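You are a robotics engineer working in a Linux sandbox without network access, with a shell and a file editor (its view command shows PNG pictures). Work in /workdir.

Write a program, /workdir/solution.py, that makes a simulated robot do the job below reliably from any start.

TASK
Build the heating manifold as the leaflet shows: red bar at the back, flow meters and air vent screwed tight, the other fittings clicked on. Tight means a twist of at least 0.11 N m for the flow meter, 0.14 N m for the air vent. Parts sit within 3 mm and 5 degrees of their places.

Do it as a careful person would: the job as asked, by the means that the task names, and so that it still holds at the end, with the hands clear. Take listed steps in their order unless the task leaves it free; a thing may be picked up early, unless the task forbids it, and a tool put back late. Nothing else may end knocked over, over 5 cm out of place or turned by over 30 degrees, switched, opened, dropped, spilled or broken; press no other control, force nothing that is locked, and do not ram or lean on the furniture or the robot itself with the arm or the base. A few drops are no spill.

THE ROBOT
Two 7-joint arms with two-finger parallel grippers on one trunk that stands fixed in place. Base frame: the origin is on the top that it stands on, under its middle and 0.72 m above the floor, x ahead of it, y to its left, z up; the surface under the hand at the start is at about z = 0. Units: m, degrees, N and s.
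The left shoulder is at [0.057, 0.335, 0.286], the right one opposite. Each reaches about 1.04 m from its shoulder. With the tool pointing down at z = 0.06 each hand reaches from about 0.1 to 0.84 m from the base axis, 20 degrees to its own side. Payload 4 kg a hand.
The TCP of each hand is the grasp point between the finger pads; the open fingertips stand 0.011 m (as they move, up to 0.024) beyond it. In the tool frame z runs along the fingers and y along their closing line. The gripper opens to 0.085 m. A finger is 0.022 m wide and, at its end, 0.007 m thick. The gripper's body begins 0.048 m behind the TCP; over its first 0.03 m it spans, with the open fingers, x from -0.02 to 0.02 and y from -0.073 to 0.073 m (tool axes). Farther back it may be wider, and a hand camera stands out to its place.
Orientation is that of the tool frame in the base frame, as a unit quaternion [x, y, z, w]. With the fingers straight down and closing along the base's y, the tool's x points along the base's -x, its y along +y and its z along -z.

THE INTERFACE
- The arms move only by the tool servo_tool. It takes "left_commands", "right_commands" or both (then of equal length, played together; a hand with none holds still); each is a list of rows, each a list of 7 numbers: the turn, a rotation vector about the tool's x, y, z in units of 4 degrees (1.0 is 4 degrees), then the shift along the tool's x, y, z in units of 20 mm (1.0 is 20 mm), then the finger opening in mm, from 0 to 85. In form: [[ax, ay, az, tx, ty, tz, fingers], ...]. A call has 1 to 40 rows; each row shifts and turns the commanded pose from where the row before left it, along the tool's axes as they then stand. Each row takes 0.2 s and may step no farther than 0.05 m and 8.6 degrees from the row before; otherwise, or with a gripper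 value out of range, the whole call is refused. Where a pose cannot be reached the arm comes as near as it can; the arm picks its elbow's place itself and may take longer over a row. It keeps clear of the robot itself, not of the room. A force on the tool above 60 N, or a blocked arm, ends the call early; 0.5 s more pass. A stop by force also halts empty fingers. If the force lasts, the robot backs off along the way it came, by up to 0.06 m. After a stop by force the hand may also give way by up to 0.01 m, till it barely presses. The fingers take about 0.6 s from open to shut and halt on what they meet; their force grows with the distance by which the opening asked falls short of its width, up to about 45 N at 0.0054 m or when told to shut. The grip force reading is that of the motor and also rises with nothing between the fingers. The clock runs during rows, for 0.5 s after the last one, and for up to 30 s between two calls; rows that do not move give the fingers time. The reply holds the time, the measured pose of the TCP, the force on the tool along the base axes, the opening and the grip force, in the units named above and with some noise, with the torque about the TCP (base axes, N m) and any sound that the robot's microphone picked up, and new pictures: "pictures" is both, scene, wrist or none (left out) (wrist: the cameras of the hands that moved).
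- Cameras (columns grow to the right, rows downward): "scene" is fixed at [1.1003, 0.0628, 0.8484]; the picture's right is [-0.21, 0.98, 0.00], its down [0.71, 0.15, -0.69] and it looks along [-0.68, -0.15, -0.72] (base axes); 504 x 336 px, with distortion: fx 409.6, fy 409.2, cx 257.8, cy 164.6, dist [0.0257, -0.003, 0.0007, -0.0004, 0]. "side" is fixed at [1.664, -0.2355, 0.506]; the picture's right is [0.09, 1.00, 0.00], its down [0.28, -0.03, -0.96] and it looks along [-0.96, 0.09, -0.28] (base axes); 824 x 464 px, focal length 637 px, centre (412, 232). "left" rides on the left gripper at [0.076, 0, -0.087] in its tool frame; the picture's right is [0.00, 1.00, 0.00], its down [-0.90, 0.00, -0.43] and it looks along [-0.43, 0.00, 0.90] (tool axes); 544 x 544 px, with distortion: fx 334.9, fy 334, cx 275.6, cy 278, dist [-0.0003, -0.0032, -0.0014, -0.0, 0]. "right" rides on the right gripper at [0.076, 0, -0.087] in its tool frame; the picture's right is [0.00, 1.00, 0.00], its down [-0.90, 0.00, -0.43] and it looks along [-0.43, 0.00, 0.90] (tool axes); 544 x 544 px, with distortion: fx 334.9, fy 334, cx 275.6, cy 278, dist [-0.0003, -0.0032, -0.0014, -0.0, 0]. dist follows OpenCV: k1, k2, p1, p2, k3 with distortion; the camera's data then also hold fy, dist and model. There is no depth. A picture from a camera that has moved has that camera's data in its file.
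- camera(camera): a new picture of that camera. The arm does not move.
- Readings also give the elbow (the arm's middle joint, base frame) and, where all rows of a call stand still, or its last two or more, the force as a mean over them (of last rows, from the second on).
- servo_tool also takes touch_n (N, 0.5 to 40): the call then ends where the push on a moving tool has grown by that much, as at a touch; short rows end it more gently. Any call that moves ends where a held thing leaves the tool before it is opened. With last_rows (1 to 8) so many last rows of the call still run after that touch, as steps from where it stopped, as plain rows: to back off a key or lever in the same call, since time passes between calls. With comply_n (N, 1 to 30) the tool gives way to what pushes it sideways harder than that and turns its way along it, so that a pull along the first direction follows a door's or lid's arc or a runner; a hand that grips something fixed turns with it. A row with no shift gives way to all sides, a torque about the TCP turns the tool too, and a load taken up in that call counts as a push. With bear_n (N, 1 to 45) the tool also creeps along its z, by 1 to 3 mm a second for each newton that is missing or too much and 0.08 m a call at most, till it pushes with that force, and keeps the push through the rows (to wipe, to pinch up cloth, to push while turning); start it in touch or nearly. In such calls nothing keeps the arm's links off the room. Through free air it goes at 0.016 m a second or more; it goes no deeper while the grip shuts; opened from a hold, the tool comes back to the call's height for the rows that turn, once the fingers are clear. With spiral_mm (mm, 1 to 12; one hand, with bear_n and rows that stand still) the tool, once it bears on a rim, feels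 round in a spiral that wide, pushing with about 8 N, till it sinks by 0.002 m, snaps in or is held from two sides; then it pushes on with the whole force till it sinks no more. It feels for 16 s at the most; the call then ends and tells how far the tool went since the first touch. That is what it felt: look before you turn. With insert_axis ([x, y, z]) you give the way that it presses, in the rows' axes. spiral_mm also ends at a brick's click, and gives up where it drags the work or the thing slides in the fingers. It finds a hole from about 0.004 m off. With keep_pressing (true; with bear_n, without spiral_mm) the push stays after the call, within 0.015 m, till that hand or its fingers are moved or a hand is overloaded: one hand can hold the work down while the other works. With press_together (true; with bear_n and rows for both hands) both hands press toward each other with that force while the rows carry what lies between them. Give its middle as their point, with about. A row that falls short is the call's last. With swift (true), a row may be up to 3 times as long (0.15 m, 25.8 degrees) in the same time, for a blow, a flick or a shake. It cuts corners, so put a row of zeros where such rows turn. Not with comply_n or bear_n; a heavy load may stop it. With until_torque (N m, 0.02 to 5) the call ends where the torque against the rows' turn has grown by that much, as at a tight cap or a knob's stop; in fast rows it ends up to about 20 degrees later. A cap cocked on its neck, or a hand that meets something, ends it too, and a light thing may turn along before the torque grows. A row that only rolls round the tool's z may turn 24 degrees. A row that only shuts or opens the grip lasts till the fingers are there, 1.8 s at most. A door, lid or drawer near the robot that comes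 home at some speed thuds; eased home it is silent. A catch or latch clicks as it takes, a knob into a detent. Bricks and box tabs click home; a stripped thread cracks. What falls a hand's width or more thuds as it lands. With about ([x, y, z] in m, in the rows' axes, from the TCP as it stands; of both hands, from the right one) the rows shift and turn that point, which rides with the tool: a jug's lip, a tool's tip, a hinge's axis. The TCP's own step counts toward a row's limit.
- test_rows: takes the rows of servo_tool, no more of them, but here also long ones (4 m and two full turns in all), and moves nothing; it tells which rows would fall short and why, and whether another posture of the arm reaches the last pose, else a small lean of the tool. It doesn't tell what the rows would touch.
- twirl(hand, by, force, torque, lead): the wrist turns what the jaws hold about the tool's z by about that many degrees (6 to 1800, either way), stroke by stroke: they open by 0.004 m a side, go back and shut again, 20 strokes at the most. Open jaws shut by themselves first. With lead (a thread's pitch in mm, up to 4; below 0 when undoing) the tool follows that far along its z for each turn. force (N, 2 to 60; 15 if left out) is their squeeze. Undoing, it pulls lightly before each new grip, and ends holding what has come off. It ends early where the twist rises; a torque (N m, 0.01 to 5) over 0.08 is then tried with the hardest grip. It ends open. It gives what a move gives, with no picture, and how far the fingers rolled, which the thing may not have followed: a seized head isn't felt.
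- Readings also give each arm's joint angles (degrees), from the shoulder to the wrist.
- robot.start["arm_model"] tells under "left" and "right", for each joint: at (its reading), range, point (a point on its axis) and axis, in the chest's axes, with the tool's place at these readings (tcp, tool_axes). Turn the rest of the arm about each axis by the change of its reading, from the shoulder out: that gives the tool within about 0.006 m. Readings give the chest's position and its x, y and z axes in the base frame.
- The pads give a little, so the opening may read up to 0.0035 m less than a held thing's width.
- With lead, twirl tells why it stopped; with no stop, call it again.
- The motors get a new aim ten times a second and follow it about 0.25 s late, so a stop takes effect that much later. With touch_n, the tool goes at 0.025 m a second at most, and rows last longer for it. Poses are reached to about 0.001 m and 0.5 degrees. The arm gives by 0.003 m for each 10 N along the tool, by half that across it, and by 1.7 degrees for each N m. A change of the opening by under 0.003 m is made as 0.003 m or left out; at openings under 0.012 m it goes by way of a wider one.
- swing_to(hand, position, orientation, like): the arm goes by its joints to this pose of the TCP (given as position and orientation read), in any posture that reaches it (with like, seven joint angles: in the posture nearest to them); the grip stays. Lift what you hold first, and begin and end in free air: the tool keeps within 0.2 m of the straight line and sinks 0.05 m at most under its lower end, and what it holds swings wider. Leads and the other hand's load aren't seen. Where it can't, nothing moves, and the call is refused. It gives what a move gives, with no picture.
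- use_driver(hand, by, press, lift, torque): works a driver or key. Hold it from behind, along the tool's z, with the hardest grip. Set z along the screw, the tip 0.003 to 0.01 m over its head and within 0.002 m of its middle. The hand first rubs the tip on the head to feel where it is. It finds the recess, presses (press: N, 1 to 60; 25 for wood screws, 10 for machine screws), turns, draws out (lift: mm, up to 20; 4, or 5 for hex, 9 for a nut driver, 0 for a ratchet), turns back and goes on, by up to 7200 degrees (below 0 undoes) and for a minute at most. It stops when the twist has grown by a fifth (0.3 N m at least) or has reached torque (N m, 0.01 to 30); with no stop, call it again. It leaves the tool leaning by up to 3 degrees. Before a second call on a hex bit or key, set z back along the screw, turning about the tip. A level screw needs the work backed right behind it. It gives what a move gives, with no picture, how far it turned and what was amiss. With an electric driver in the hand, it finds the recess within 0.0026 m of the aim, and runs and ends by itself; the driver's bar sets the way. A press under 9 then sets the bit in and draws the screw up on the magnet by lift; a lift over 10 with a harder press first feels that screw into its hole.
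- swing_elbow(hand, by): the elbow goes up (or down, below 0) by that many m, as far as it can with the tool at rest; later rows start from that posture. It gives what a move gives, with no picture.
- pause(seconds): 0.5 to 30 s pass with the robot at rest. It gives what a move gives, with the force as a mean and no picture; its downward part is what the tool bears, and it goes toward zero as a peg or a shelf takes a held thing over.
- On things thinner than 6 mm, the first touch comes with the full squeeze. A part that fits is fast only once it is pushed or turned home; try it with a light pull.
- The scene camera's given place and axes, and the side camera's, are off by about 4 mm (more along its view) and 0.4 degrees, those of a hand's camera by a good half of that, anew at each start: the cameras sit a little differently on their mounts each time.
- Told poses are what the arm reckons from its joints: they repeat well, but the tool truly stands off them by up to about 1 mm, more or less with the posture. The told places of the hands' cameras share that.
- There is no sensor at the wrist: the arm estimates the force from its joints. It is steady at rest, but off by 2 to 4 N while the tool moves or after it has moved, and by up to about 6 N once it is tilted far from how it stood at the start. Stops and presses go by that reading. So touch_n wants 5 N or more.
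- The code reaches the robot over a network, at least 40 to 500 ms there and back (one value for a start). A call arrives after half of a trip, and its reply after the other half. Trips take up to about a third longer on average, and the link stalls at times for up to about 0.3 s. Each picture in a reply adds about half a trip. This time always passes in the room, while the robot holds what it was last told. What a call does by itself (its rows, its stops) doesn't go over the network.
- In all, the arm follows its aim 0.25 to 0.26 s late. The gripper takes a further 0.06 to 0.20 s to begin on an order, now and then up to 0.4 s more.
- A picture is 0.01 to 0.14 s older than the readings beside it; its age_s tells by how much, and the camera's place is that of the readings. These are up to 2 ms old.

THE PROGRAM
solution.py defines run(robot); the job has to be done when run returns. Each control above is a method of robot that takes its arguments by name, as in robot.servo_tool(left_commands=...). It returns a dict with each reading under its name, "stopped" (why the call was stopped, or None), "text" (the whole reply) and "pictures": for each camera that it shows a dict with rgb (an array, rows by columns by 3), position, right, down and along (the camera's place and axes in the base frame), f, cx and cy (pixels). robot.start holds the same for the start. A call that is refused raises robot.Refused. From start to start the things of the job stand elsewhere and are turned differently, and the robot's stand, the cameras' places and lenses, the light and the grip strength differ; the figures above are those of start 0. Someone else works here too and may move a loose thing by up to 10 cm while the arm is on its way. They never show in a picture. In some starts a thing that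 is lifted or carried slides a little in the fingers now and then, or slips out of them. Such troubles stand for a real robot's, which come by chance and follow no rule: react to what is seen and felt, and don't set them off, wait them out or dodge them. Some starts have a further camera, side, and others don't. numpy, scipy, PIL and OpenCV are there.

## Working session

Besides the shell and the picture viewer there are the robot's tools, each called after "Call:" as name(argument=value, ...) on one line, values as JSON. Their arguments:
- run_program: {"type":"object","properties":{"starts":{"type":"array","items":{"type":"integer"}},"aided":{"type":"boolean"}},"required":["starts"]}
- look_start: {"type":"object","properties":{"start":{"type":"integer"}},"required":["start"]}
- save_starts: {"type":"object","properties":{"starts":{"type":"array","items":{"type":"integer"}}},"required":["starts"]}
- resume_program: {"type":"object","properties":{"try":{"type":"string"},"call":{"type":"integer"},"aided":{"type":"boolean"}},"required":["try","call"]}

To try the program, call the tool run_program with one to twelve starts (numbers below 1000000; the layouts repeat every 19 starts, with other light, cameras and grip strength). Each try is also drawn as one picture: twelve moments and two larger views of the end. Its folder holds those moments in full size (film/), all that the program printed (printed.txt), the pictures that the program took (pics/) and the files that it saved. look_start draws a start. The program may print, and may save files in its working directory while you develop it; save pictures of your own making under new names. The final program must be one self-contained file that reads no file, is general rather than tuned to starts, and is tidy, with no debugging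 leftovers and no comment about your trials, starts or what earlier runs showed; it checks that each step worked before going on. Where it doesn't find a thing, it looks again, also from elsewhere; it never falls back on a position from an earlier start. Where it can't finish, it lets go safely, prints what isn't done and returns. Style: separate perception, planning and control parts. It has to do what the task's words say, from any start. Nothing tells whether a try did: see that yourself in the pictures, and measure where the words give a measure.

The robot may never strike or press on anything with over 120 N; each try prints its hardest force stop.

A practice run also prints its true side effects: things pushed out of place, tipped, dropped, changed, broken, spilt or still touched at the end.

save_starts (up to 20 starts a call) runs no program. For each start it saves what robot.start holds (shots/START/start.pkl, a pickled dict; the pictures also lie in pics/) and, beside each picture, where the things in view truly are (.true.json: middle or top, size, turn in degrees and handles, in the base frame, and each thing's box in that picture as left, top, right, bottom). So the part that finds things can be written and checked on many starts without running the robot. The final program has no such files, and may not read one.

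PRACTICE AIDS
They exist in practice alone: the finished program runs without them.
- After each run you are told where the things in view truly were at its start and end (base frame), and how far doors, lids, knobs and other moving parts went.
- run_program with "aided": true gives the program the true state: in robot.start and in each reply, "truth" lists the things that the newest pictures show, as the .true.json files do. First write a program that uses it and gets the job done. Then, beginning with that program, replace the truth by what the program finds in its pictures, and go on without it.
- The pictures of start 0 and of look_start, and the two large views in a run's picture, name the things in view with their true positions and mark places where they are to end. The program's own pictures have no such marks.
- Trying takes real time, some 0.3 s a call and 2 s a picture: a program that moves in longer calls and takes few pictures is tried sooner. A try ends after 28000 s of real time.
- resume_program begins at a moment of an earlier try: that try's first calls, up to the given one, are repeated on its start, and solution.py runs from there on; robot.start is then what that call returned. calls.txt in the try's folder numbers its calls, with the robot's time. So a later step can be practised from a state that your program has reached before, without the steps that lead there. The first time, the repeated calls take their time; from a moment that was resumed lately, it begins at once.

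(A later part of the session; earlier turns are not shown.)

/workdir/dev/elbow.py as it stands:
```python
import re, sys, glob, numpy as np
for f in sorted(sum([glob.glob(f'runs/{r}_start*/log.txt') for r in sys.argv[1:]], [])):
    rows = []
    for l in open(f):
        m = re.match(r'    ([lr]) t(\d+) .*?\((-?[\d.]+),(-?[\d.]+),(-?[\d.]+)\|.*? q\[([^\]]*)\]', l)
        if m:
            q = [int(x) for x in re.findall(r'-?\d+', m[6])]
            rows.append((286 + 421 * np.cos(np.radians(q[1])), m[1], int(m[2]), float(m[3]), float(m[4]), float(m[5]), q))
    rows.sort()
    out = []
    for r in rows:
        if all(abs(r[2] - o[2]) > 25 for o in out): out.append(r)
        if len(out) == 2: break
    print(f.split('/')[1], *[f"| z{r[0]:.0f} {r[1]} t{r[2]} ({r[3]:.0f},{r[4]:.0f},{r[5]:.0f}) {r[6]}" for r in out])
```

Call:
run_program(starts=[89,90,91,92,93,94,95,96,97,98,100,104], aided=false)

```text
start 89: the program ran to its end; ended at 1513 s after 503 calls; force stops 0; side effects: none; picture: runs/030_start89/film.png
truly, at the start (base frame, m): flow bar middle [0.518, 0.009, 0.056], turned 135.0 degrees; return bar middle [0.569, 0.06, 0.056], turned 135.0 degrees; bar clamp middle [0.679, -0.17, 0.031], turned 135.0 degrees; bar clamp middle [0.713, -0.204, 0.031], turned 135.0 degrees; bar clamp middle [0.747, -0.238, 0.031], turned 135.0 degrees; bar clamp middle [0.781, -0.272, 0.031], turned 135.0 degrees; flow meter middle [0.223, 0.067, 0.052], turned 135.0 degrees; valve actuator middle [0.564, -0.277, 0.044], turned 135.0 degrees; flow meter middle [0.179, 0.111, 0.052], turned 135.0 degrees; valve actuator middle [0.617, -0.33, 0.044], turned 135.0 degrees; flow meter middle [0.135, 0.155, 0.052], turned 135.0 degrees; valve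 actuator middle [0.617, -0.224, 0.044], turned 135.0 degrees; flow meter middle [0.271, 0.115, 0.052], turned 135.0 degrees; valve actuator middle [0.67, -0.277, 0.044], turned 135.0 degrees; dial thermometer middle [0.336, 0.187, 0.033], turned 135.0 degrees; red valve handle middle [0.746, -0.124, 0.028], turned 135.0 degrees
truly, at the end (base frame, m): flow bar middle [0.399, -0.11, 0.066], turned 135.0 degrees; return bar middle [0.459, -0.051, 0.066], turned 135.0 degrees; bar clamp middle [0.357, 0.051, 0.076], turned 135.0 degrees; bar clamp middle [0.297, -0.009, 0.076], turned 135.0 degrees; bar clamp middle [0.514, -0.106, 0.076], turned 135.0 degrees; bar clamp middle [0.454, -0.166, 0.076], turned 135.0 degrees; flow meter middle [0.393, -0.105, 0.113], turned 139.0 degrees; valve actuator middle [0.383, 0.024, 0.106], turned 135.0 degrees; flow meter middle [0.358, -0.069, 0.113], turned 137.0 degrees; valve actuator middle [0.418, -0.011, 0.106], turned 135.0 degrees; flow meter middle [0.322, -0.034, 0.113], turned 137.0 degrees; valve actuator middle [0.454, -0.046, 0.106], turned 135.0 degrees; flow meter middle [0.429, -0.14, 0.113], turned 127.0 degrees; valve actuator middle [0.489, -0.081, 0.106], turned 135.0 degrees; dial thermometer middle [0.543, -0.134, 0.094], turned 126.0 degrees; red valve handle middle [0.511, -0.221, 0.1], turned 135.0 degrees
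END t1513 real 1936 cpu 33 open 0

start 90: the program ran to its end; ended at 1528 s after 515 calls; force stops 0; side effects: none; picture: runs/030_start90/film.png
truly, at the start (base frame, m): flow bar middle [0.573, 0.14, 0.056], turned 90.0 degrees; return bar middle [0.645, 0.14, 0.056], turned 90.0 degrees; bar clamp middle [0.56, -0.1, 0.031], turned 90.0 degrees; bar clamp middle [0.56, -0.148, 0.031], turned 90.0 degrees; bar clamp middle [0.56, -0.196, 0.031], turned 90.0 degrees; bar clamp middle [0.56, -0.244, 0.031], turned 90.0 degrees; flow meter middle [0.405, 0.39, 0.052], turned 90.0 degrees; valve actuator middle [0.403, -0.095, 0.044], turned 90.0 degrees; flow meter middle [0.405, 0.452, 0.052], turned 90.0 degrees; valve actuator middle [0.403, -0.17, 0.044], turned 90.0 degrees; flow meter middle [0.405, 0.514, 0.052], turned 90.0 degrees; valve actuator middle [0.478, -0.095, 0.044], turned 90.0 degrees; flow meter middle [0.473, 0.39, 0.052], turned 90.0 degrees; valve actuator middle [0.478, -0.17, 0.044], turned 90.0 degrees; dial thermometer middle [0.57, 0.395, 0.033], turned 90.0 degrees; red valve handle middle [0.64, -0.115, 0.028], turned 90.0 degrees
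truly, at the end (base frame, m): flow bar middle [0.404, 0.141, 0.066], turned 90.0 degrees; return bar middle [0.488, 0.141, 0.066], turned 90.0 degrees; bar clamp middle [0.488, 0.284, 0.076], turned -89.0 degrees; bar clamp middle [0.404, 0.284, 0.076], turned -90.0 degrees; bar clamp middle [0.488, 0.062, 0.076], turned -90.0 degrees; bar clamp middle [0.404, 0.062, 0.076], turned -90.0 degrees; flow meter middle [0.403, 0.149, 0.113], turned 92.0 degrees; valve actuator middle [0.487, 0.249, 0.106], turned 90.0 degrees; flow meter middle [0.403, 0.199, 0.113], turned 93.0 degrees; valve actuator middle [0.488, 0.199, 0.106], turned 90.0 degrees; flow meter middle [0.403, 0.249, 0.113], turned 92.0 degrees; valve actuator middle [0.488, 0.149, 0.106], turned 91.0 degrees; flow meter middle [0.404, 0.099, 0.113], turned 93.0 degrees; valve actuator middle [0.488, 0.099, 0.106], turned 90.0 degrees; dial thermometer middle [0.489, 0.024, 0.094], turned 90.0 degrees; red valve handle middle [0.404, -0.017, 0.1], turned 91.0 degrees
END t1528 real 1863 cpu 33 open 0

start 91: the simulator could not run this start; take another

start 92: the program ran to its end; ended at 1693 s after 531 calls; force stops 0; side effects: none; picture: runs/030_start92/film.png
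truly, at the start (base frame, m): flow bar middle [0.523, 0.09, 0.056], turned 90.0 degrees; return bar middle [0.595, 0.09, 0.056], turned 90.0 degrees; bar clamp middle [0.51, -0.15, 0.031], turned 90.0 degrees; bar clamp middle [0.51, -0.198, 0.031], turned 90.0 degrees; bar clamp middle [0.51, -0.246, 0.031], turned 90.0 degrees; bar clamp middle [0.51, -0.294, 0.031], turned 90.0 degrees; flow meter middle [0.355, 0.34, 0.052], turned 90.0 degrees; valve actuator middle [0.353, -0.145, 0.044], turned 90.0 degrees; flow meter middle [0.355, 0.402, 0.052], turned 90.0 degrees; valve actuator middle [0.353, -0.22, 0.044], turned 90.0 degrees; flow meter middle [0.355, 0.464, 0.052], turned 90.0 degrees; valve actuator middle [0.428, -0.145, 0.044], turned 90.0 degrees; flow meter middle [0.423, 0.34, 0.052], turned 90.0 degrees; valve actuator middle [0.428, -0.22, 0.044], turned 90.0 degrees; dial thermometer middle [0.52, 0.345, 0.033], turned 90.0 degrees; red valve handle middle [0.59, -0.165, 0.028], turned 90.0 degrees
truly, at the end (base frame, m): flow bar middle [0.354, 0.091, 0.066], turned 90.0 degrees; return bar middle [0.438, 0.09, 0.066], turned 90.0 degrees; bar clamp middle [0.438, 0.234, 0.076], turned 90.0 degrees; bar clamp middle [0.354, 0.234, 0.076], turned 90.0 degrees; bar clamp middle [0.438, 0.012, 0.076], turned 90.0 degrees; bar clamp middle [0.354, 0.012, 0.076], turned -90.0 degrees; flow meter middle [0.354, 0.099, 0.113], turned 93.0 degrees; valve actuator middle [0.438, 0.197, 0.106], turned 91.0 degrees; flow meter middle [0.354, 0.149, 0.113], turned 93.0 degrees; valve actuator middle [0.438, 0.147, 0.106], turned 91.0 degrees; flow meter middle [0.354, 0.199, 0.113], turned 93.0 degrees; valve actuator middle [0.438, 0.097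, 0.106], turned 91.0 degrees; flow meter middle [0.354, 0.049, 0.113], turned 93.0 degrees; valve actuator middle [0.438, 0.047, 0.106], turned 91.0 degrees; dial thermometer middle [0.439, -0.028, 0.094], turned 91.0 degrees; red valve handle middle [0.354, -0.067, 0.1], turned 90.0 degrees
END t1693 real 2020 cpu 32 open 0

start 93: the program ran to its end; ended at 1967 s after 661 calls; force stops 0; side effects: none; picture: runs/030_start93/film.png
truly, at the start (base frame, m): flow bar middle [0.518, 0.009, 0.056], turned 135.0 degrees; return bar middle [0.569, 0.06, 0.056], turned 135.0 degrees; bar clamp middle [0.679, -0.17, 0.031], turned 135.0 degrees; bar clamp middle [0.713, -0.204, 0.031], turned 135.0 degrees; bar clamp middle [0.747, -0.238, 0.031], turned 135.0 degrees; bar clamp middle [0.781, -0.272, 0.031], turned 135.0 degrees; flow meter middle [0.223, 0.067, 0.052], turned 135.0 degrees; valve actuator middle [0.564, -0.277, 0.044], turned 135.0 degrees; flow meter middle [0.179, 0.111, 0.052], turned 135.0 degrees; valve actuator middle [0.617, -0.33, 0.044], turned 135.0 degrees; flow meter middle [0.135, 0.155, 0.052], turned 135.0 degrees; valve actuator middle [0.617, -0.224, 0.044], turned 135.0 degrees; flow meter middle [0.271, 0.115, 0.052], turned 135.0 degrees; valve actuator middle [0.67, -0.277, 0.044], turned 135.0 degrees; dial thermometer middle [0.336, 0.187, 0.033], turned 135.0 degrees; red valve handle middle [0.746, -0.124, 0.028], turned 135.0 degrees
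truly, at the end (base frame, m): flow bar middle [0.399, -0.11, 0.066], turned 135.0 degrees; return bar middle [0.459, -0.051, 0.066], turned 135.0 degrees; bar clamp middle [0.357, 0.051, 0.076], turned 135.0 degrees; bar clamp middle [0.297, -0.009, 0.076], turned -45.0 degrees; bar clamp middle [0.514, -0.106, 0.076], turned -45.0 degrees; bar clamp middle [0.454, -0.166, 0.076], turned -45.0 degrees; flow meter middle [0.394, -0.105, 0.113], turned 130.0 degrees; valve actuator middle [0.383, 0.024, 0.106], turned 135.0 degrees; flow meter middle [0.358, -0.07, 0.113], turned 137.0 degrees; valve actuator middle [0.418, -0.011, 0.106], turned 136.0 degrees; flow meter middle [0.323, -0.034, 0.113], turned 138.0 degrees; valve actuator middle [0.454, -0.046, 0.106], turned 131.0 degrees; flow meter middle [0.429, -0.14, 0.113], turned 137.0 degrees; valve actuator middle [0.489, -0.081, 0.106], turned 136.0 degrees; dial thermometer middle [0.543, -0.134, 0.094], turned 135.0 degrees; red valve handle middle [0.511, -0.222, 0.1], turned -44.0 degrees
END t1967 real 2476 cpu 304 open 0

start 94: the program ran to its end; ended at 1526 s after 518 calls; force stops 0; side effects: none; picture: runs/030_start94/film.png
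truly, at the start (base frame, m): flow bar middle [0.573, 0.14, 0.056], turned 90.0 degrees; return bar middle [0.645, 0.14, 0.056], turned 90.0 degrees; bar clamp middle [0.56, -0.1, 0.031], turned 90.0 degrees; bar clamp middle [0.56, -0.148, 0.031], turned 90.0 degrees; bar clamp middle [0.56, -0.196, 0.031], turned 90.0 degrees; bar clamp middle [0.56, -0.244, 0.031], turned 90.0 degrees; flow meter middle [0.405, 0.39, 0.052], turned 90.0 degrees; valve actuator middle [0.403, -0.095, 0.044], turned 90.0 degrees; flow meter middle [0.405, 0.452, 0.052], turned 90.0 degrees; valve actuator middle [0.403, -0.17, 0.044], turned 90.0 degrees; flow meter middle [0.405, 0.514, 0.052], turned 90.0 degrees; valve actuator middle [0.478, -0.095, 0.044], turned 90.0 degrees; flow meter middle [0.473, 0.39, 0.052], turned 90.0 degrees; valve actuator middle [0.478, -0.17, 0.044], turned 90.0 degrees; dial thermometer middle [0.57, 0.395, 0.033], turned 90.0 degrees; red valve handle middle [0.64, -0.115, 0.028], turned 90.0 degrees
truly, at the end (base frame, m): flow bar middle [0.404, 0.141, 0.066], turned 90.0 degrees; return bar middle [0.488, 0.141, 0.066], turned 90.0 degrees; bar clamp middle [0.488, 0.284, 0.076], turned -90.0 degrees; bar clamp middle [0.404, 0.284, 0.076], turned 90.0 degrees; bar clamp middle [0.488, 0.062, 0.076], turned -90.0 degrees; bar clamp middle [0.404, 0.062, 0.076], turned -90.0 degrees; flow meter middle [0.404, 0.149, 0.113], turned 92.0 degrees; valve actuator middle [0.488, 0.248, 0.106], turned 90.0 degrees; flow meter middle [0.404, 0.199, 0.113], turned 94.0 degrees; valve actuator middle [0.488, 0.198, 0.106], turned 90.0 degrees; flow meter middle [0.404, 0.249, 0.113], turned 92.0 degrees; valve actuator middle [0.488, 0.148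, 0.106], turned 90.0 degrees; flow meter middle [0.404, 0.099, 0.113], turned 92.0 degrees; valve actuator middle [0.488, 0.098, 0.106], turned 90.0 degrees; dial thermometer middle [0.489, 0.023, 0.094], turned 90.0 degrees; red valve handle middle [0.405, -0.017, 0.1], turned 90.0 degrees
END t1526 real 1887 cpu 33 open 0

start 95: the program ran to its end; ended at 1659 s after 493 calls; force stops 0; side effects: none; picture: runs/030_start95/film.png
truly, at the start (base frame, m): flow bar middle [0.447, 0.009, 0.056], turned 135.0 degrees; return bar middle [0.498, 0.06, 0.056], turned 135.0 degrees; bar clamp middle [0.608, -0.17, 0.031], turned 135.0 degrees; bar clamp middle [0.642, -0.204, 0.031], turned 135.0 degrees; bar clamp middle [0.676, -0.238, 0.031], turned 135.0 degrees; bar clamp middle [0.71, -0.272, 0.031], turned 135.0 degrees; flow meter middle [0.152, 0.067, 0.052], turned 135.0 degrees; valve actuator middle [0.494, -0.277, 0.044], turned 135.0 degrees; flow meter middle [0.108, 0.111, 0.052], turned 135.0 degrees; valve actuator middle [0.547, -0.33, 0.044], turned 135.0 degrees; flow meter middle [0.064, 0.155, 0.052], turned 135.0 degrees; valve actuator middle [0.547, -0.224, 0.044], turned 135.0 degrees; flow meter middle [0.2, 0.115, 0.052], turned 135.0 degrees; valve actuator middle [0.6, -0.277, 0.044], turned 135.0 degrees; dial thermometer middle [0.265, 0.187, 0.033], turned 135.0 degrees; red valve handle middle [0.675, -0.124, 0.028], turned 135.0 degrees
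truly, at the end (base frame, m): flow bar middle [0.328, -0.111, 0.066], turned 135.0 degrees; return bar middle [0.388, -0.051, 0.066], turned 135.0 degrees; bar clamp middle [0.286, 0.051, 0.076], turned 135.0 degrees; bar clamp middle [0.227, -0.009, 0.076], turned 135.0 degrees; bar clamp middle [0.443, -0.106, 0.076], turned 135.0 degrees; bar clamp middle [0.384, -0.166, 0.076], turned -45.0 degrees; flow meter middle [0.323, -0.106, 0.113], turned 137.0 degrees; valve actuator middle [0.312, 0.025, 0.106], turned 135.0 degrees; flow meter middle [0.288, -0.071, 0.113], turned 136.0 degrees; valve actuator middle [0.348, -0.011, 0.106], turned 136.0 degrees; flow meter middle [0.252, -0.035, 0.113], turned 138.0 degrees; valve actuator middle [0.383, -0.046, 0.106], turned 135.0 degrees; flow meter middle [0.358, -0.141, 0.113], turned 137.0 degrees; valve actuator middle [0.418, -0.081, 0.106], turned 136.0 degrees; dial thermometer middle [0.472, -0.134, 0.094], turned 135.0 degrees; red valve handle middle [0.44, -0.223, 0.1], turned 135.0 degrees
END t1659 real 1984 cpu 33 open 0

start 96: the program ran to its end; ended at 1568 s after 486 calls; force stops 0; side effects: none; picture: runs/030_start96/film.png
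truly, at the start (base frame, m): flow bar middle [0.483, -0.026, 0.056], turned 135.0 degrees; return bar middle [0.534, 0.025, 0.056], turned 135.0 degrees; bar clamp middle [0.643, -0.205, 0.031], turned 135.0 degrees; bar clamp middle [0.677, -0.239, 0.031], turned 135.0 degrees; bar clamp middle [0.711, -0.273, 0.031], turned 135.0 degrees; bar clamp middle [0.745, -0.307, 0.031], turned 135.0 degrees; flow meter middle [0.187, 0.032, 0.052], turned 135.0 degrees; valve actuator middle [0.529, -0.313, 0.044], turned 135.0 degrees; flow meter middle [0.144, 0.076, 0.052], turned 135.0 degrees; valve actuator middle [0.582, -0.366, 0.044], turned 135.0 degrees; flow meter middle [0.1, 0.119, 0.052], turned 135.0 degrees; valve actuator middle [0.582, -0.26, 0.044], turned 135.0 degrees; flow meter middle [0.235, 0.08, 0.052], turned 135.0 degrees; valve actuator middle [0.635, -0.313, 0.044], turned 135.0 degrees; dial thermometer middle [0.301, 0.152, 0.033], turned 135.0 degrees; red valve handle middle [0.711, -0.159, 0.028], turned 135.0 degrees
truly, at the end (base frame, m): flow bar middle [0.364, -0.146, 0.066], turned 135.0 degrees; return bar middle [0.423, -0.087, 0.066], turned 135.0 degrees; bar clamp middle [0.321, 0.015, 0.076], turned 135.0 degrees; bar clamp middle [0.262, -0.044, 0.076], turned -45.0 degrees; bar clamp middle [0.478, -0.142, 0.076], turned -45.0 degrees; bar clamp middle [0.419, -0.201, 0.076], turned -45.0 degrees; flow meter middle [0.358, -0.141, 0.113], turned 138.0 degrees; valve actuator middle [0.347, -0.011, 0.106], turned 135.0 degrees; flow meter middle [0.323, -0.105, 0.113], turned 136.0 degrees; valve actuator middle [0.383, -0.046, 0.106], turned 135.0 degrees; flow meter middle [0.287, -0.07, 0.113], turned 137.0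 degrees; valve actuator middle [0.418, -0.081, 0.106], turned 135.0 degrees; flow meter middle [0.394, -0.176, 0.113], turned 138.0 degrees; valve actuator middle [0.454, -0.117, 0.106], turned 136.0 degrees; dial thermometer middle [0.507, -0.169, 0.094], turned 135.0 degrees; red valve handle middle [0.476, -0.257, 0.1], turned 135.0 degrees
END t1568 real 1915 cpu 34 open 0

start 97: the program ran to its end; ended at 1460 s after 490 calls; force stops 0; side effects: none; picture: runs/030_start97/film.png
truly, at the start (base frame, m): flow bar middle [0.518, 0.009, 0.056], turned 135.0 degrees; return bar middle [0.569, 0.06, 0.056], turned 135.0 degrees; bar clamp middle [0.679, -0.17, 0.031], turned 135.0 degrees; bar clamp middle [0.713, -0.204, 0.031], turned 135.0 degrees; bar clamp middle [0.747, -0.238, 0.031], turned 135.0 degrees; bar clamp middle [0.781, -0.272, 0.031], turned 135.0 degrees; flow meter middle [0.223, 0.067, 0.052], turned 135.0 degrees; valve actuator middle [0.564, -0.277, 0.044], turned 135.0 degrees; flow meter middle [0.179, 0.111, 0.052], turned 135.0 degrees; valve actuator middle [0.617, -0.33, 0.044], turned 135.0 degrees; flow meter middle [0.135, 0.155, 0.052], turned 135.0 degrees; valve actuator middle [0.617, -0.224, 0.044], turned 135.0 degrees; flow meter middle [0.271, 0.115, 0.052], turned 135.0 degrees; valve actuator middle [0.67, -0.277, 0.044], turned 135.0 degrees; dial thermometer middle [0.336, 0.187, 0.033], turned 135.0 degrees; red valve handle middle [0.746, -0.124, 0.028], turned 135.0 degrees
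truly, at the end (base frame, m): flow bar middle [0.398, -0.11, 0.066], turned 135.0 degrees; return bar middle [0.459, -0.051, 0.066], turned 135.0 degrees; bar clamp middle [0.357, 0.05, 0.076], turned 135.0 degrees; bar clamp middle [0.297, -0.009, 0.076], turned 135.0 degrees; bar clamp middle [0.514, -0.106, 0.076], turned -45.0 degrees; bar clamp middle [0.454, -0.166, 0.076], turned -45.0 degrees; flow meter middle [0.393, -0.104, 0.113], turned 137.0 degrees; valve actuator middle [0.383, 0.024, 0.106], turned 135.0 degrees; flow meter middle [0.358, -0.069, 0.113], turned 138.0 degrees; valve actuator middle [0.418, -0.011, 0.106], turned 135.0 degrees; flow meter middle [0.322, -0.034, 0.113], turned 136.0 degrees; valve actuator middle [0.454, -0.046, 0.106], turned 135.0 degrees; flow meter middle [0.429, -0.14, 0.113], turned 138.0 degrees; valve actuator middle [0.489, -0.081, 0.106], turned 135.0 degrees; dial thermometer middle [0.543, -0.134, 0.095], turned 135.0 degrees; red valve handle middle [0.511, -0.221, 0.1], turned 135.0 degrees
END t1460 real 1802 cpu 33 open 0

start 98: the program ran to its end; ended at 1519 s after 501 calls; force stops 0; side effects: none; picture: runs/030_start98/film.png
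truly, at the start (base frame, m): flow bar middle [0.518, 0.009, 0.056], turned 135.0 degrees; return bar middle [0.569, 0.06, 0.056], turned 135.0 degrees; bar clamp middle [0.679, -0.17, 0.031], turned 135.0 degrees; bar clamp middle [0.713, -0.204, 0.031], turned 135.0 degrees; bar clamp middle [0.747, -0.238, 0.031], turned 135.0 degrees; bar clamp middle [0.781, -0.272, 0.031], turned 135.0 degrees; flow meter middle [0.223, 0.067, 0.052], turned 135.0 degrees; valve actuator middle [0.564, -0.277, 0.044], turned 135.0 degrees; flow meter middle [0.179, 0.111, 0.052], turned 135.0 degrees; valve actuator middle [0.617, -0.33, 0.044], turned 135.0 degrees; flow meter middle [0.135, 0.155, 0.052], turned 135.0 degrees; valve actuator middle [0.617, -0.224, 0.044], turned 135.0 degrees; flow meter middle [0.271, 0.115, 0.052], turned 135.0 degrees; valve actuator middle [0.67, -0.277, 0.044], turned 135.0 degrees; dial thermometer middle [0.336, 0.187, 0.033], turned 135.0 degrees; red valve handle middle [0.746, -0.124, 0.028], turned 135.0 degrees
truly, at the end (base frame, m): flow bar middle [0.399, -0.111, 0.066], turned 135.0 degrees; return bar middle [0.458, -0.051, 0.066], turned 135.0 degrees; bar clamp middle [0.357, 0.051, 0.076], turned -45.0 degrees; bar clamp middle [0.297, -0.009, 0.076], turned 135.0 degrees; bar clamp middle [0.514, -0.106, 0.076], turned 135.0 degrees; bar clamp middle [0.454, -0.166, 0.076], turned 135.0 degrees; flow meter middle [0.394, -0.106, 0.113], turned 135.0 degrees; valve actuator middle [0.382, 0.025, 0.106], turned 135.0 degrees; flow meter middle [0.358, -0.07, 0.113], turned 137.0 degrees; valve actuator middle [0.417, -0.01, 0.106], turned 135.0 degrees; flow meter middle [0.323, -0.035, 0.113], turned 137.0 degrees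; valve actuator middle [0.453, -0.045, 0.106], turned 135.0 degrees; flow meter middle [0.429, -0.141, 0.113], turned 130.0 degrees; valve actuator middle [0.489, -0.081, 0.106], turned 130.0 degrees; dial thermometer middle [0.542, -0.133, 0.094], turned 135.0 degrees; red valve handle middle [0.511, -0.223, 0.1], turned 135.0 degrees
END t1519 real 1887 cpu 34 open 0

start 100: the program ran to its end; ended at 1616 s after 517 calls; force stops 0; side effects: none; picture: runs/030_start100/film.png
truly, at the start (base frame, m): flow bar middle [0.518, 0.009, 0.056], turned 135.0 degrees; return bar middle [0.569, 0.06, 0.056], turned 135.0 degrees; bar clamp middle [0.679, -0.17, 0.031], turned 135.0 degrees; bar clamp middle [0.713, -0.204, 0.031], turned 135.0 degrees; bar clamp middle [0.747, -0.238, 0.031], turned 135.0 degrees; bar clamp middle [0.781, -0.272, 0.031], turned 135.0 degrees; flow meter middle [0.223, 0.067, 0.052], turned 135.0 degrees; valve actuator middle [0.564, -0.277, 0.044], turned 135.0 degrees; flow meter middle [0.179, 0.111, 0.052], turned 135.0 degrees; valve actuator middle [0.617, -0.33, 0.044], turned 135.0 degrees; flow meter middle [0.135, 0.155, 0.052], turned 135.0 degrees; valve actuator middle [0.617, -0.224, 0.044], turned 135.0 degrees; flow meter middle [0.271, 0.115, 0.052], turned 135.0 degrees; valve actuator middle [0.67, -0.277, 0.044], turned 135.0 degrees; dial thermometer middle [0.336, 0.187, 0.033], turned 135.0 degrees; red valve handle middle [0.746, -0.124, 0.028], turned 135.0 degrees
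truly, at the end (base frame, m): flow bar middle [0.399, -0.11, 0.066], turned 135.0 degrees; return bar middle [0.458, -0.05, 0.066], turned 135.0 degrees; bar clamp middle [0.357, 0.051, 0.076], turned 135.0 degrees; bar clamp middle [0.297, -0.009, 0.076], turned 135.0 degrees; bar clamp middle [0.514, -0.106, 0.076], turned 135.0 degrees; bar clamp middle [0.454, -0.166, 0.076], turned -45.0 degrees; flow meter middle [0.394, -0.105, 0.113], turned 138.0 degrees; valve actuator middle [0.382, 0.025, 0.106], turned 135.0 degrees; flow meter middle [0.358, -0.07, 0.113], turned 136.0 degrees; valve actuator middle [0.417, -0.01, 0.106], turned 135.0 degrees; flow meter middle [0.323, -0.035, 0.113], turned 138.0 degrees; valve actuator middle [0.488, -0.08, 0.106], turned 135.0 degrees; flow meter middle [0.429, -0.14, 0.113], turned 137.0 degrees; valve actuator middle [0.453, -0.045, 0.106], turned 98.0 degrees; dial thermometer middle [0.542, -0.133, 0.094], turned 135.0 degrees; red valve handle middle [0.512, -0.222, 0.1], turned 135.0 degrees
END t1615 real 1995 cpu 64 open 0

start 104: the program ran to its end; ended at 1756 s after 576 calls; force stops 0; side effects: none; picture: runs/030_start104/film.png
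truly, at the start (base frame, m): flow bar middle [0.518, 0.009, 0.056], turned 135.0 degrees; return bar middle [0.569, 0.06, 0.056], turned 135.0 degrees; bar clamp middle [0.679, -0.17, 0.031], turned 135.0 degrees; bar clamp middle [0.713, -0.204, 0.031], turned 135.0 degrees; bar clamp middle [0.747, -0.238, 0.031], turned 135.0 degrees; bar clamp middle [0.781, -0.272, 0.031], turned 135.0 degrees; flow meter middle [0.223, 0.067, 0.052], turned 135.0 degrees; valve actuator middle [0.564, -0.277, 0.044], turned 135.0 degrees; flow meter middle [0.179, 0.111, 0.052], turned 135.0 degrees; valve actuator middle [0.617, -0.33, 0.044], turned 135.0 degrees; flow meter middle [0.135, 0.155, 0.052], turned 135.0 degrees; valve actuator middle [0.617, -0.224, 0.044], turned 135.0 degrees; flow meter middle [0.271, 0.115, 0.052], turned 135.0 degrees; valve actuator middle [0.67, -0.277, 0.044], turned 135.0 degrees; dial thermometer middle [0.336, 0.187, 0.033], turned 135.0 degrees; red valve handle middle [0.746, -0.124, 0.028], turned 135.0 degrees
truly, at the end (base frame, m): flow bar middle [0.4, -0.111, 0.066], turned 135.0 degrees; return bar middle [0.459, -0.051, 0.066], turned 135.0 degrees; bar clamp middle [0.357, 0.051, 0.076], turned -45.0 degrees; bar clamp middle [0.297, -0.009, 0.076], turned 135.0 degrees; bar clamp middle [0.514, -0.106, 0.076], turned -45.0 degrees; bar clamp middle [0.454, -0.166, 0.076], turned 135.0 degrees; flow meter middle [0.394, -0.106, 0.113], turned 138.0 degrees; valve actuator middle [0.382, 0.025, 0.106], turned 136.0 degrees; flow meter middle [0.359, -0.07, 0.113], turned 145.0 degrees; valve actuator middle [0.418, -0.011, 0.106], turned 131.0 degrees; flow meter middle [0.323, -0.035, 0.113], turned 132.0 degrees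; valve actuator middle [0.453, -0.046, 0.106], turned 135.0 degrees; flow meter middle [0.43, -0.141, 0.113], turned 138.0 degrees; valve actuator middle [0.489, -0.081, 0.106], turned 135.0 degrees; dial thermometer middle [0.542, -0.134, 0.095], turned 135.0 degrees; red valve handle middle [0.512, -0.222, 0.1], turned -45.0 degrees
END t1756 real 2176 cpu 140 open 0
```

```bash
cd /workdir; for d in runs/030_start*; do [ -f $d/log.txt ] || continue; echo "## $d"; grep -E "MISHAP|thud|crack|Traceback|NOTE|PLAN move|leant" $d/log.txt | sed 's/q\[[^]]*\]//' | cut -c1-200; done; python dev/elbow.py 030; grep -h " elbow " runs/030_*/log.txt | awk '{for(i=1;i<=NF;i++) if($i=="moved") print $(i+1)}' | sort -n | awk '{a[NR]=$1} END {print NR, a[int(NR/2)], a[int(NR*0.95)], a[NR]}'
```

```text
## runs/030_start100
!! MISHAP the valve actuator is not where it was t1154
  NOTE valve actuator (-332.6,-87.2,18.0|0.0|0.0,0.0) t0
## runs/030_start104
!! MISHAP the right arm was stopped: stopped in row 11 (right hand): the held thing left the tool; the commanded pose is now the measured one t1416
  NOTE red valve handle (-292.5,-157.9,25.4|-174.8|-7.6,-80.9) t85
  PLAN move red valve handle t85>90 w37.5/53.5 right part(-292.5,-157.9,25.4|-174.8|-7.6,-80.9) tool(-294.2,-168.0,46.4|82.4|-0.5,5.0) aim(-329.6,26.1,47.0|-14.8|-0.0,-0.0) cost 59 0.4s
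  NOTE red valve handle (-317.3,23.2,26.2|-154.9|75.3,-14.7) t91
  PLAN move red valve handle t91>0 w37.5/53.5 right part(-317.3,23.2,26.2|-154.9|75.3,-14.7) tool(-338.7,29.1,43.2|-14.7|-29.4,8.2) aim(-401.2,-120.5,40.0|15.2|56.7,13.1) cost 276 0.5s
  NOTE red valve handle (-419.4,-125.7,18.0|104.3|0.0,0.0) t0
## runs/030_start89
## runs/030_start90
## runs/030_start92
## runs/030_start93
!! MISHAP the right arm was stopped: stopped in row 7 (right hand): the held thing left the tool; the commanded pose is now the measured one t1396
  NOTE red valve handle (-346.6,-199.9,49.9|-177.2|22.5,5.8) t157
  PLAN move red valve handle t157>180 w16/32.0 right part(-346.6,-199.9,49.9|-177.2|22.5,5.8) tool(-338.4,-197.8,69.7|2.8|22.5,5.8) aim(-362.0,-77.0,59.0|44.9|0.0,-0.0) cost 123 0.5s
  NOTE red valve handle (-361.2,-77.1,38.6|46.6|1.3,0.1) t179
  PLAN move red valve handle t179>90 w37.5/53.5 right part(-361.2,-77.1,38.6|46.6|1.3,0.1) tool(-372.2,-66.6,45.0|-43.4|-26.7,26.3) aim(-392.0,8.6,42.2|14.9|47.7,11.4) cost 307 0.6s
  NOTE red valve handle (-399.5,6.8,25.6|142.1|-76.0,-13.9) t88
  PLAN move red valve handle t88>90 w37.5/53.5 right part(-399.5,6.8,25.6|142.1|-76.0,-13.9) tool(-410.6,4.6,46.0|-166.1|1.5,1.9) aim(-373.6,-80.1,47.0|-165.1|0.0,0.0) cost 51 0.5s
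  NOTE red valve handle (-362.2,-76.7,24.1|94.0|-72.3,-14.4) t80
  PLAN move red valve handle t80>90 w37.5/53.5 right part(-362.2,-76.7,24.1|94.0|-72.3,-14.4) tool(-370.1,-79.4,45.9|-165.7|10.2,0.7) aim(-309.6,-5.9,47.0|164.9|0.0,-0.0) cost 66 0.4s
!! MISHAP the red valve handle is not where it was t1686
  NOTE red valve handle (-336.2,-28.7,24.4|131.5|-68.8,-20.5) t85
  PLAN move red valve handle t85>0 w37.5/53.5 right part(-336.2,-28.7,24.4|131.5|-68.8,-20.5) tool(-353.9,-34.6,44.4|20.7|-19.0,-5.0) aim(-312.5,-141.7,38.5|-15.1|61.1,-13.6) cost 320 0.4s
  NOTE red valve handle (-329.8,-137.2,18.0|74.2|-0.0,-0.0) t0
!! MISHAP the right arm fell short of its aim t1814
  NOTE red valve handle (-330.3,-137.2,18.0|74.4|0.0,-0.0) t0
## runs/030_start94
## runs/030_start95
## runs/030_start96
## runs/030_start97
## runs/030_start98
030_start100 | z416 r t1562 (-369,-191,48) [26, 72, 26, 35, -8, 66, -62] | z423 r t1518 (-295,-191,47) [24, 71, 20, 33, -14, 75, -59]
030_start104 | z402 r t1682 (-364,-202,48) [29, 74, 44, 34, 154, -68, -55] | z416 r t1632 (-420,-123,46) [8, 72, 24, 31, 151, -77, 65]
030_start89 | z416 r t1459 (-360,-200,47) [26, 72, 25, 36, -6, 65, -61] | z430 r t372 (-416,-120,44) [10, 70, 13, 35, -8, 72, -49]
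030_start90 | z437 l t287 (-315,-112,44) [40, 69, -13, 38, 12, 74, 42] | z471 l t329 (-267,-112,43) [35, 64, -15, 51, 14, 67, 43]
030_start92 | z471 l t405 (-270,-110,45) [40, 64, -19, 51, 19, 67, 34] | z484 l t1210 (148,50,132) [-40, 62, -99, 126, 62, 81, 175]
030_start93 | z293 r t1774 (-319,-134,119) [33, 89, -2, 2, -124, -110, 76] | z308 r t1811 (-318,-133,130) [33, 87, 1, 3, -127, -110, 76]
030_start94 | z430 l t272 (-315,-116,43) [38, 70, -20, 38, 19, 75, 39] | z471 l t316 (-267,-116,43) [33, 64, -21, 52, 20, 67, 40]
030_start95 | z444 r t1598 (-369,-202,45) [18, 68, 21, 41, -20, 74, -50] | z484 r t424 (-418,-122,44) [14, 62, 22, 55, -21, 67, -40]
030_start96 | z437 r t1514 (-377,-204,46) [15, 69, 13, 36, -8, 72, -53] | z450 r t397 (-429,-123,45) [6, 67, 16, 42, -16, 73, -40]
030_start97 | z416 r t1409 (-353,-199,47) [25, 72, 26, 34, -7, 67, -62] | z423 r t363 (-408,-119,46) [14, 71, 28, 34, -22, 74, -44]
030_start98 | z416 r t1463 (-349,-192,47) [26, 72, 25, 34, -6, 66, -62] | z430 r t383 (-403,-112,44) [13, 70, 23, 35, -18, 73, -46]
116 0.4 0.9 1.7
```

```bash
cd /workdir && awk '{ if (match($0,/^    [lr] t[0-9]+/)) t=substr($0,8,RLENGTH-7)+0; if (t>=1735 && t<=1830) print }' runs/030_start93/log.txt | cut -c1-210 | grep -v "LOC " | head -70
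```

```text
    r t1738 32r  (-352.9,-34.8,119.6|20.8|-19.3,-4.8) F[2.  2.4 0.8] g53.2 q[ -11   76  -67   29 -132 -105  139] 
    r t1740 elbow 55>7 moved 0.7 (-352.7,-35.4,119.6|20.9|-19.5,-4.8) F[ 0.4 -0.   0.1] g53.2 q[  -5   68  -21   30 -172 -100  150] right hand out of reach, approached as far as the arm can: row 1
    r t1741 1r pictures (-353.2,-35.1,119.5|20.8|-19.4,-4.9) F[-0.1  0.9  1.8] g53.2 q[  -5   68  -21   30 -172 -100  150] 
    r t1745 18r touch_n (-353.3,-33.9,44.1|18.8|-19.3,-4.5) F[-0.4 -0.2  1.3] g53.2 q[ -10   75  -42   36 -153  -92  142] 
    r t1746 1r pictures (-353.4,-34.1,44.6|18.8|-19.1,-4.5) F[-0.4 -0.3  1.2] g53.2 q[ -10   75  -42   36 -153  -92  142] 
    r t1747 3r  (-352.6,-33.3,44.8|18.8|-19.1,-4.5) F[-0.5  0.2  0.5] g53.2 q[ -10   75  -42   36 -153  -92  142] 
    r t1749 1r  (-352.6,-33.2,44.8|18.8|-19.2,-4.6) F[-0.4  0.3  0.6] g38.0 q[ -11   75  -42   36 -153  -92  142] 
    r t1750 1r pictures (-352.6,-33.2,44.8|18.8|-19.2,-4.6) F[-0.6  0.3  0.6] g38.0 q[ -11   75  -42   36 -153  -92  142] 
  GRIP red valve handle (-333.7,-27.6,24.4|128.1|-72.0,-17.1) d[0.7 1.5 0. ] s0.56
    r t1751 4r touch_n (-352.2,-34.2,59.8|18.8|-19.1,-4.5) F[0.5 0.5 1.7] g38.0 q[ -10   74  -42   36 -153  -93  142] 
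    r t1758 30r  (-312.0,-141.7,119.6|-15.0|60.4,-14.1) F[-1.7  1.7 -1.4] g38.0 q[  37   70    0   55 -115  -82   56] 
    r t1759 1r pictures (-312.0,-141.7,119.8|-15.0|60.4,-14.1) F[-1.7  1.8 -1.4] g38.0 q[  37   70    0   55 -115  -82   56] 
  HELD red valve handle SLID (-329.7,-136.9,100.6|75.0|-0.4,0.2) d[ 2.2 -0.1 -1. ] rot[-0. -0. -0.] s 0.14 0.50
    r t1760 4r  (-312.6,-142.0,119.2|-15.1|61.0,-14.2) F[-1.  -1.  -0.9] g38.0 q[  38   70    0   55 -115  -82   56] 
    r t1764 16r touch_n (-312.4,-141.3,53.1|-15.1|60.6,-14.3) F[-0.3  0.8 -1.4] g38.0 q[  37   77    0   53 -114  -81   53] 
    r t1765 1r pictures (-312.4,-141.3,53.5|-15.1|60.5,-14.4) F[-0.2  0.8 -1.3] g38.0 q[  37   77    0   53 -114  -81   53] 
  HELD red valve handle  (-330.1,-136.2,34.4|74.9|-0.1,-0.2) d[-0.  0.  0.] rot[-0. -0.  0.] s 0.45 0.45
    r t1768 13r touch_n (-311.7,-142.4,38.1|-15.3|60.9,-14.5) F[0.4 0.8 0.4] g38.0 q[  38   79    0   51 -114  -81   52] stopped in row 13 (right hand): TOUCH; 
    r t1769 1r  (-311.7,-142.4,38.0|-15.3|60.9,-14.5) F[ 0.2  0.6 -0.3] g49.6 q[  38   79    0   51 -114  -81   52] 
    r t1771 7r  (-312.0,-142.5,77.8|-15.3|60.8,-14.5) F[-1.3  0.9 -0.5] g49.6 q[  37   74   -1   53 -114  -82   54] 
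    r t1774 30r  (-318.8,-134.5,119.0|-36.0|42.0,-30.1) F[-2.   1.7  0.1] g49.6 q[  33   89   -2    2 -124 -110   76] right hand out of reach, approached as far as the arm can: row 8 (row 8: joint 4 at its end 
    r t1775 1r  (-318.8,-134.5,119.0|-36.0|42.0,-30.1) F[-1.9  1.6  0.1] g85.2 q[  33   89   -2    2 -124 -110   76] 
    r t1776 1r pictures (-318.8,-134.5,119.0|-36.0|42.0,-30.1) F[-2.   1.7  0.2] g85.2 q[  33   89   -2    2 -124 -110   76] 
    r t1777 25r  (-318.3,-132.8,124.2|-36.4|41.8,-30.4) F[-1.6  1.3 -0.2] g85.2 q[  33   88   -2    2 -125 -110   76] right hand out of reach, approached as far as the arm can: row 3 (row 3: joint 4 at its end 
    r t1778 1r pictures (-318.3,-132.9,124.4|-36.4|41.8,-30.4) F[-1.8  1.3 -0.1] g85.2 q[  33   88   -2    2 -125 -110   76] 
    r t1779 25r  (-318.3,-132.3,129.0|-36.6|41.4,-30.4) F[-0.3  1.1 -0.3] g85.2 q[  33   88    1    3 -127 -110   76] right hand out of reach, approached as far as the arm can: row 3 (row 3: joint 4 at its end 
    r t1780 1r pictures (-317.8,-132.5,129.6|-36.5|41.5,-30.3) F[-0.9  1.5  0. ] g85.2 q[  33   87    1    3 -127 -110   76] 
  DET red valve handle 1.3s (-329.8,-137.2,18.0|74.2|-0.0,-0.0)0.70
  ASTRAY red valve handle 38.3s (-329.8,-137.2,18.0|74.2|-0.0,-0.0)0.70/178 t0 (-329.4,-137.4,20.7|-105.3|-0.0,0.0)0.73/164 t0 (-328.7,-137.6,37.9|74.6|14.5,-7.1)0.72/162 t164
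  NOTE red valve handle (-329.8,-137.2,18.0|74.2|-0.0,-0.0) t0
  PLAN fit red valve handle t0>0 w16/32.0 right part(-329.8,-137.2,18.0|74.2|-0.0,-0.0) tool(-329.8,-137.2,45.7|-105.8|-0.0,-0.0) aim(-201.1,34.6,117.7|179.9|0.0,0.0) cost 13 0.0s
    r t1811 1r  (-317.8,-132.6,129.5|-36.5|41.5,-30.3) F[-1.   1.6  0. ] g31.6 q[  33   87    1    3 -127 -110   76] 
    r t1812 18r  (-317.8,-131.1,129.9|-37.4|40.6,-30.5) F[-1.3  1.8 -0.6] g31.6 q[  33   87    0    3 -128 -110   76] right hand out of reach, approached as far as the arm can: row 2 (row 2: joint 4 at its end 
    r t1814 13r  (-317.7,-131.0,129.5|-38.4|39.7,-30.2) F[-0.1  0.6 -0.7] g31.6 q[  32   87    2    2 -130 -111   75] right hand out of reach, approached as far as the arm can: row 1 (row 1: joint 4 at its end 
!! MISHAP the right arm fell short of its aim t1814
Trouble: the right arm fell short of its aim.
    r t1816 7r  (-317.1,-129.6,169.4|-38.4|39.7,-30.1) F[-1.3  2.1 -0.9] g31.6 q[  32   84    2    1 -128 -113   78] 
== red valve handle at (-192, 0) mm on the flow bar t1815.8 real 2291
    r t1817 24r  (-317.2,-129.5,169.2|-38.3|39.8,-30.2) F[-1.3  2.1 -0.8] g31.6 q[  32   84    2    1 -128 -113   78] right hand out of reach, approached as far as the arm can: row 1 (row 1: joint 4 at its end 
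    r t1818 1r  (-317.2,-129.5,169.2|-38.3|39.8,-30.2) F[-1.3  2.1 -0.8] g85.2 q[  32   84    2    1 -128 -113   78] 
    r t1819 1r pictures (-317.2,-129.5,169.2|-38.3|39.8,-30.2) F[-1.4  2.1 -0.8] g85.2 q[  32   84    2    1 -128 -113   78] 
    r t1820 24r  (-317.3,-128.2,172.4|-38.5|39.6,-30.4) F[-2.1  0.  -0.4] g85.2 q[  32   84    1    2 -128 -113   78] right hand out of reach, approached as far as the arm can: row 2 (row 2: joint 4 at its end 
    r t1820 1r pictures (-316.9,-128.4,172.9|-38.5|39.6,-30.4) F[-1.8 -0.8 -1.4] g85.2 q[  32   84    1    2 -128 -113   78] 
    r t1822 24r  (-317.0,-126.9,175.2|-39.0|39.1,-30.5) F[-1.3  1.1 -0.9] g85.2 q[  32   83    1    2 -129 -113   77] right hand out of reach, approached as far as the arm can: row 2 (row 2: joint 4 at its end 
    r t1822 1r pictures (-316.8,-127.0,175.1|-38.9|39.2,-30.4) F[-1.2  1.2 -1. ] g85.2 q[  32   83    1    2 -129 -113   77] 
  DET red valve handle 1.3s (-330.3,-137.2,18.0|74.4|0.0,-0.0)0.84
  ASTRAY red valve handle 35.2s (-330.3,-137.2,18.0|74.4|0.0,-0.0)0.84/207 t0 (-330.2,-137.3,19.4|-105.6|0.0,-0.0)0.84/190 t0 (-328.5,-137.7,39.9|-105.8|11.8,-3.2)0.87/183 t168
  NOTE red valve handle (-330.3,-137.2,18.0|74.4|0.0,-0.0) t0
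  PLAN fit red valve handle t0>0 w16/32.0 right part(-330.3,-137.2,18.0|74.4|0.0,-0.0) tool(-330.3,-137.2,45.7|74.4|0.0,-0.0) aim(-201.1,34.6,117.7|-0.1|0.0,0.0) cost 23 0.0s
```

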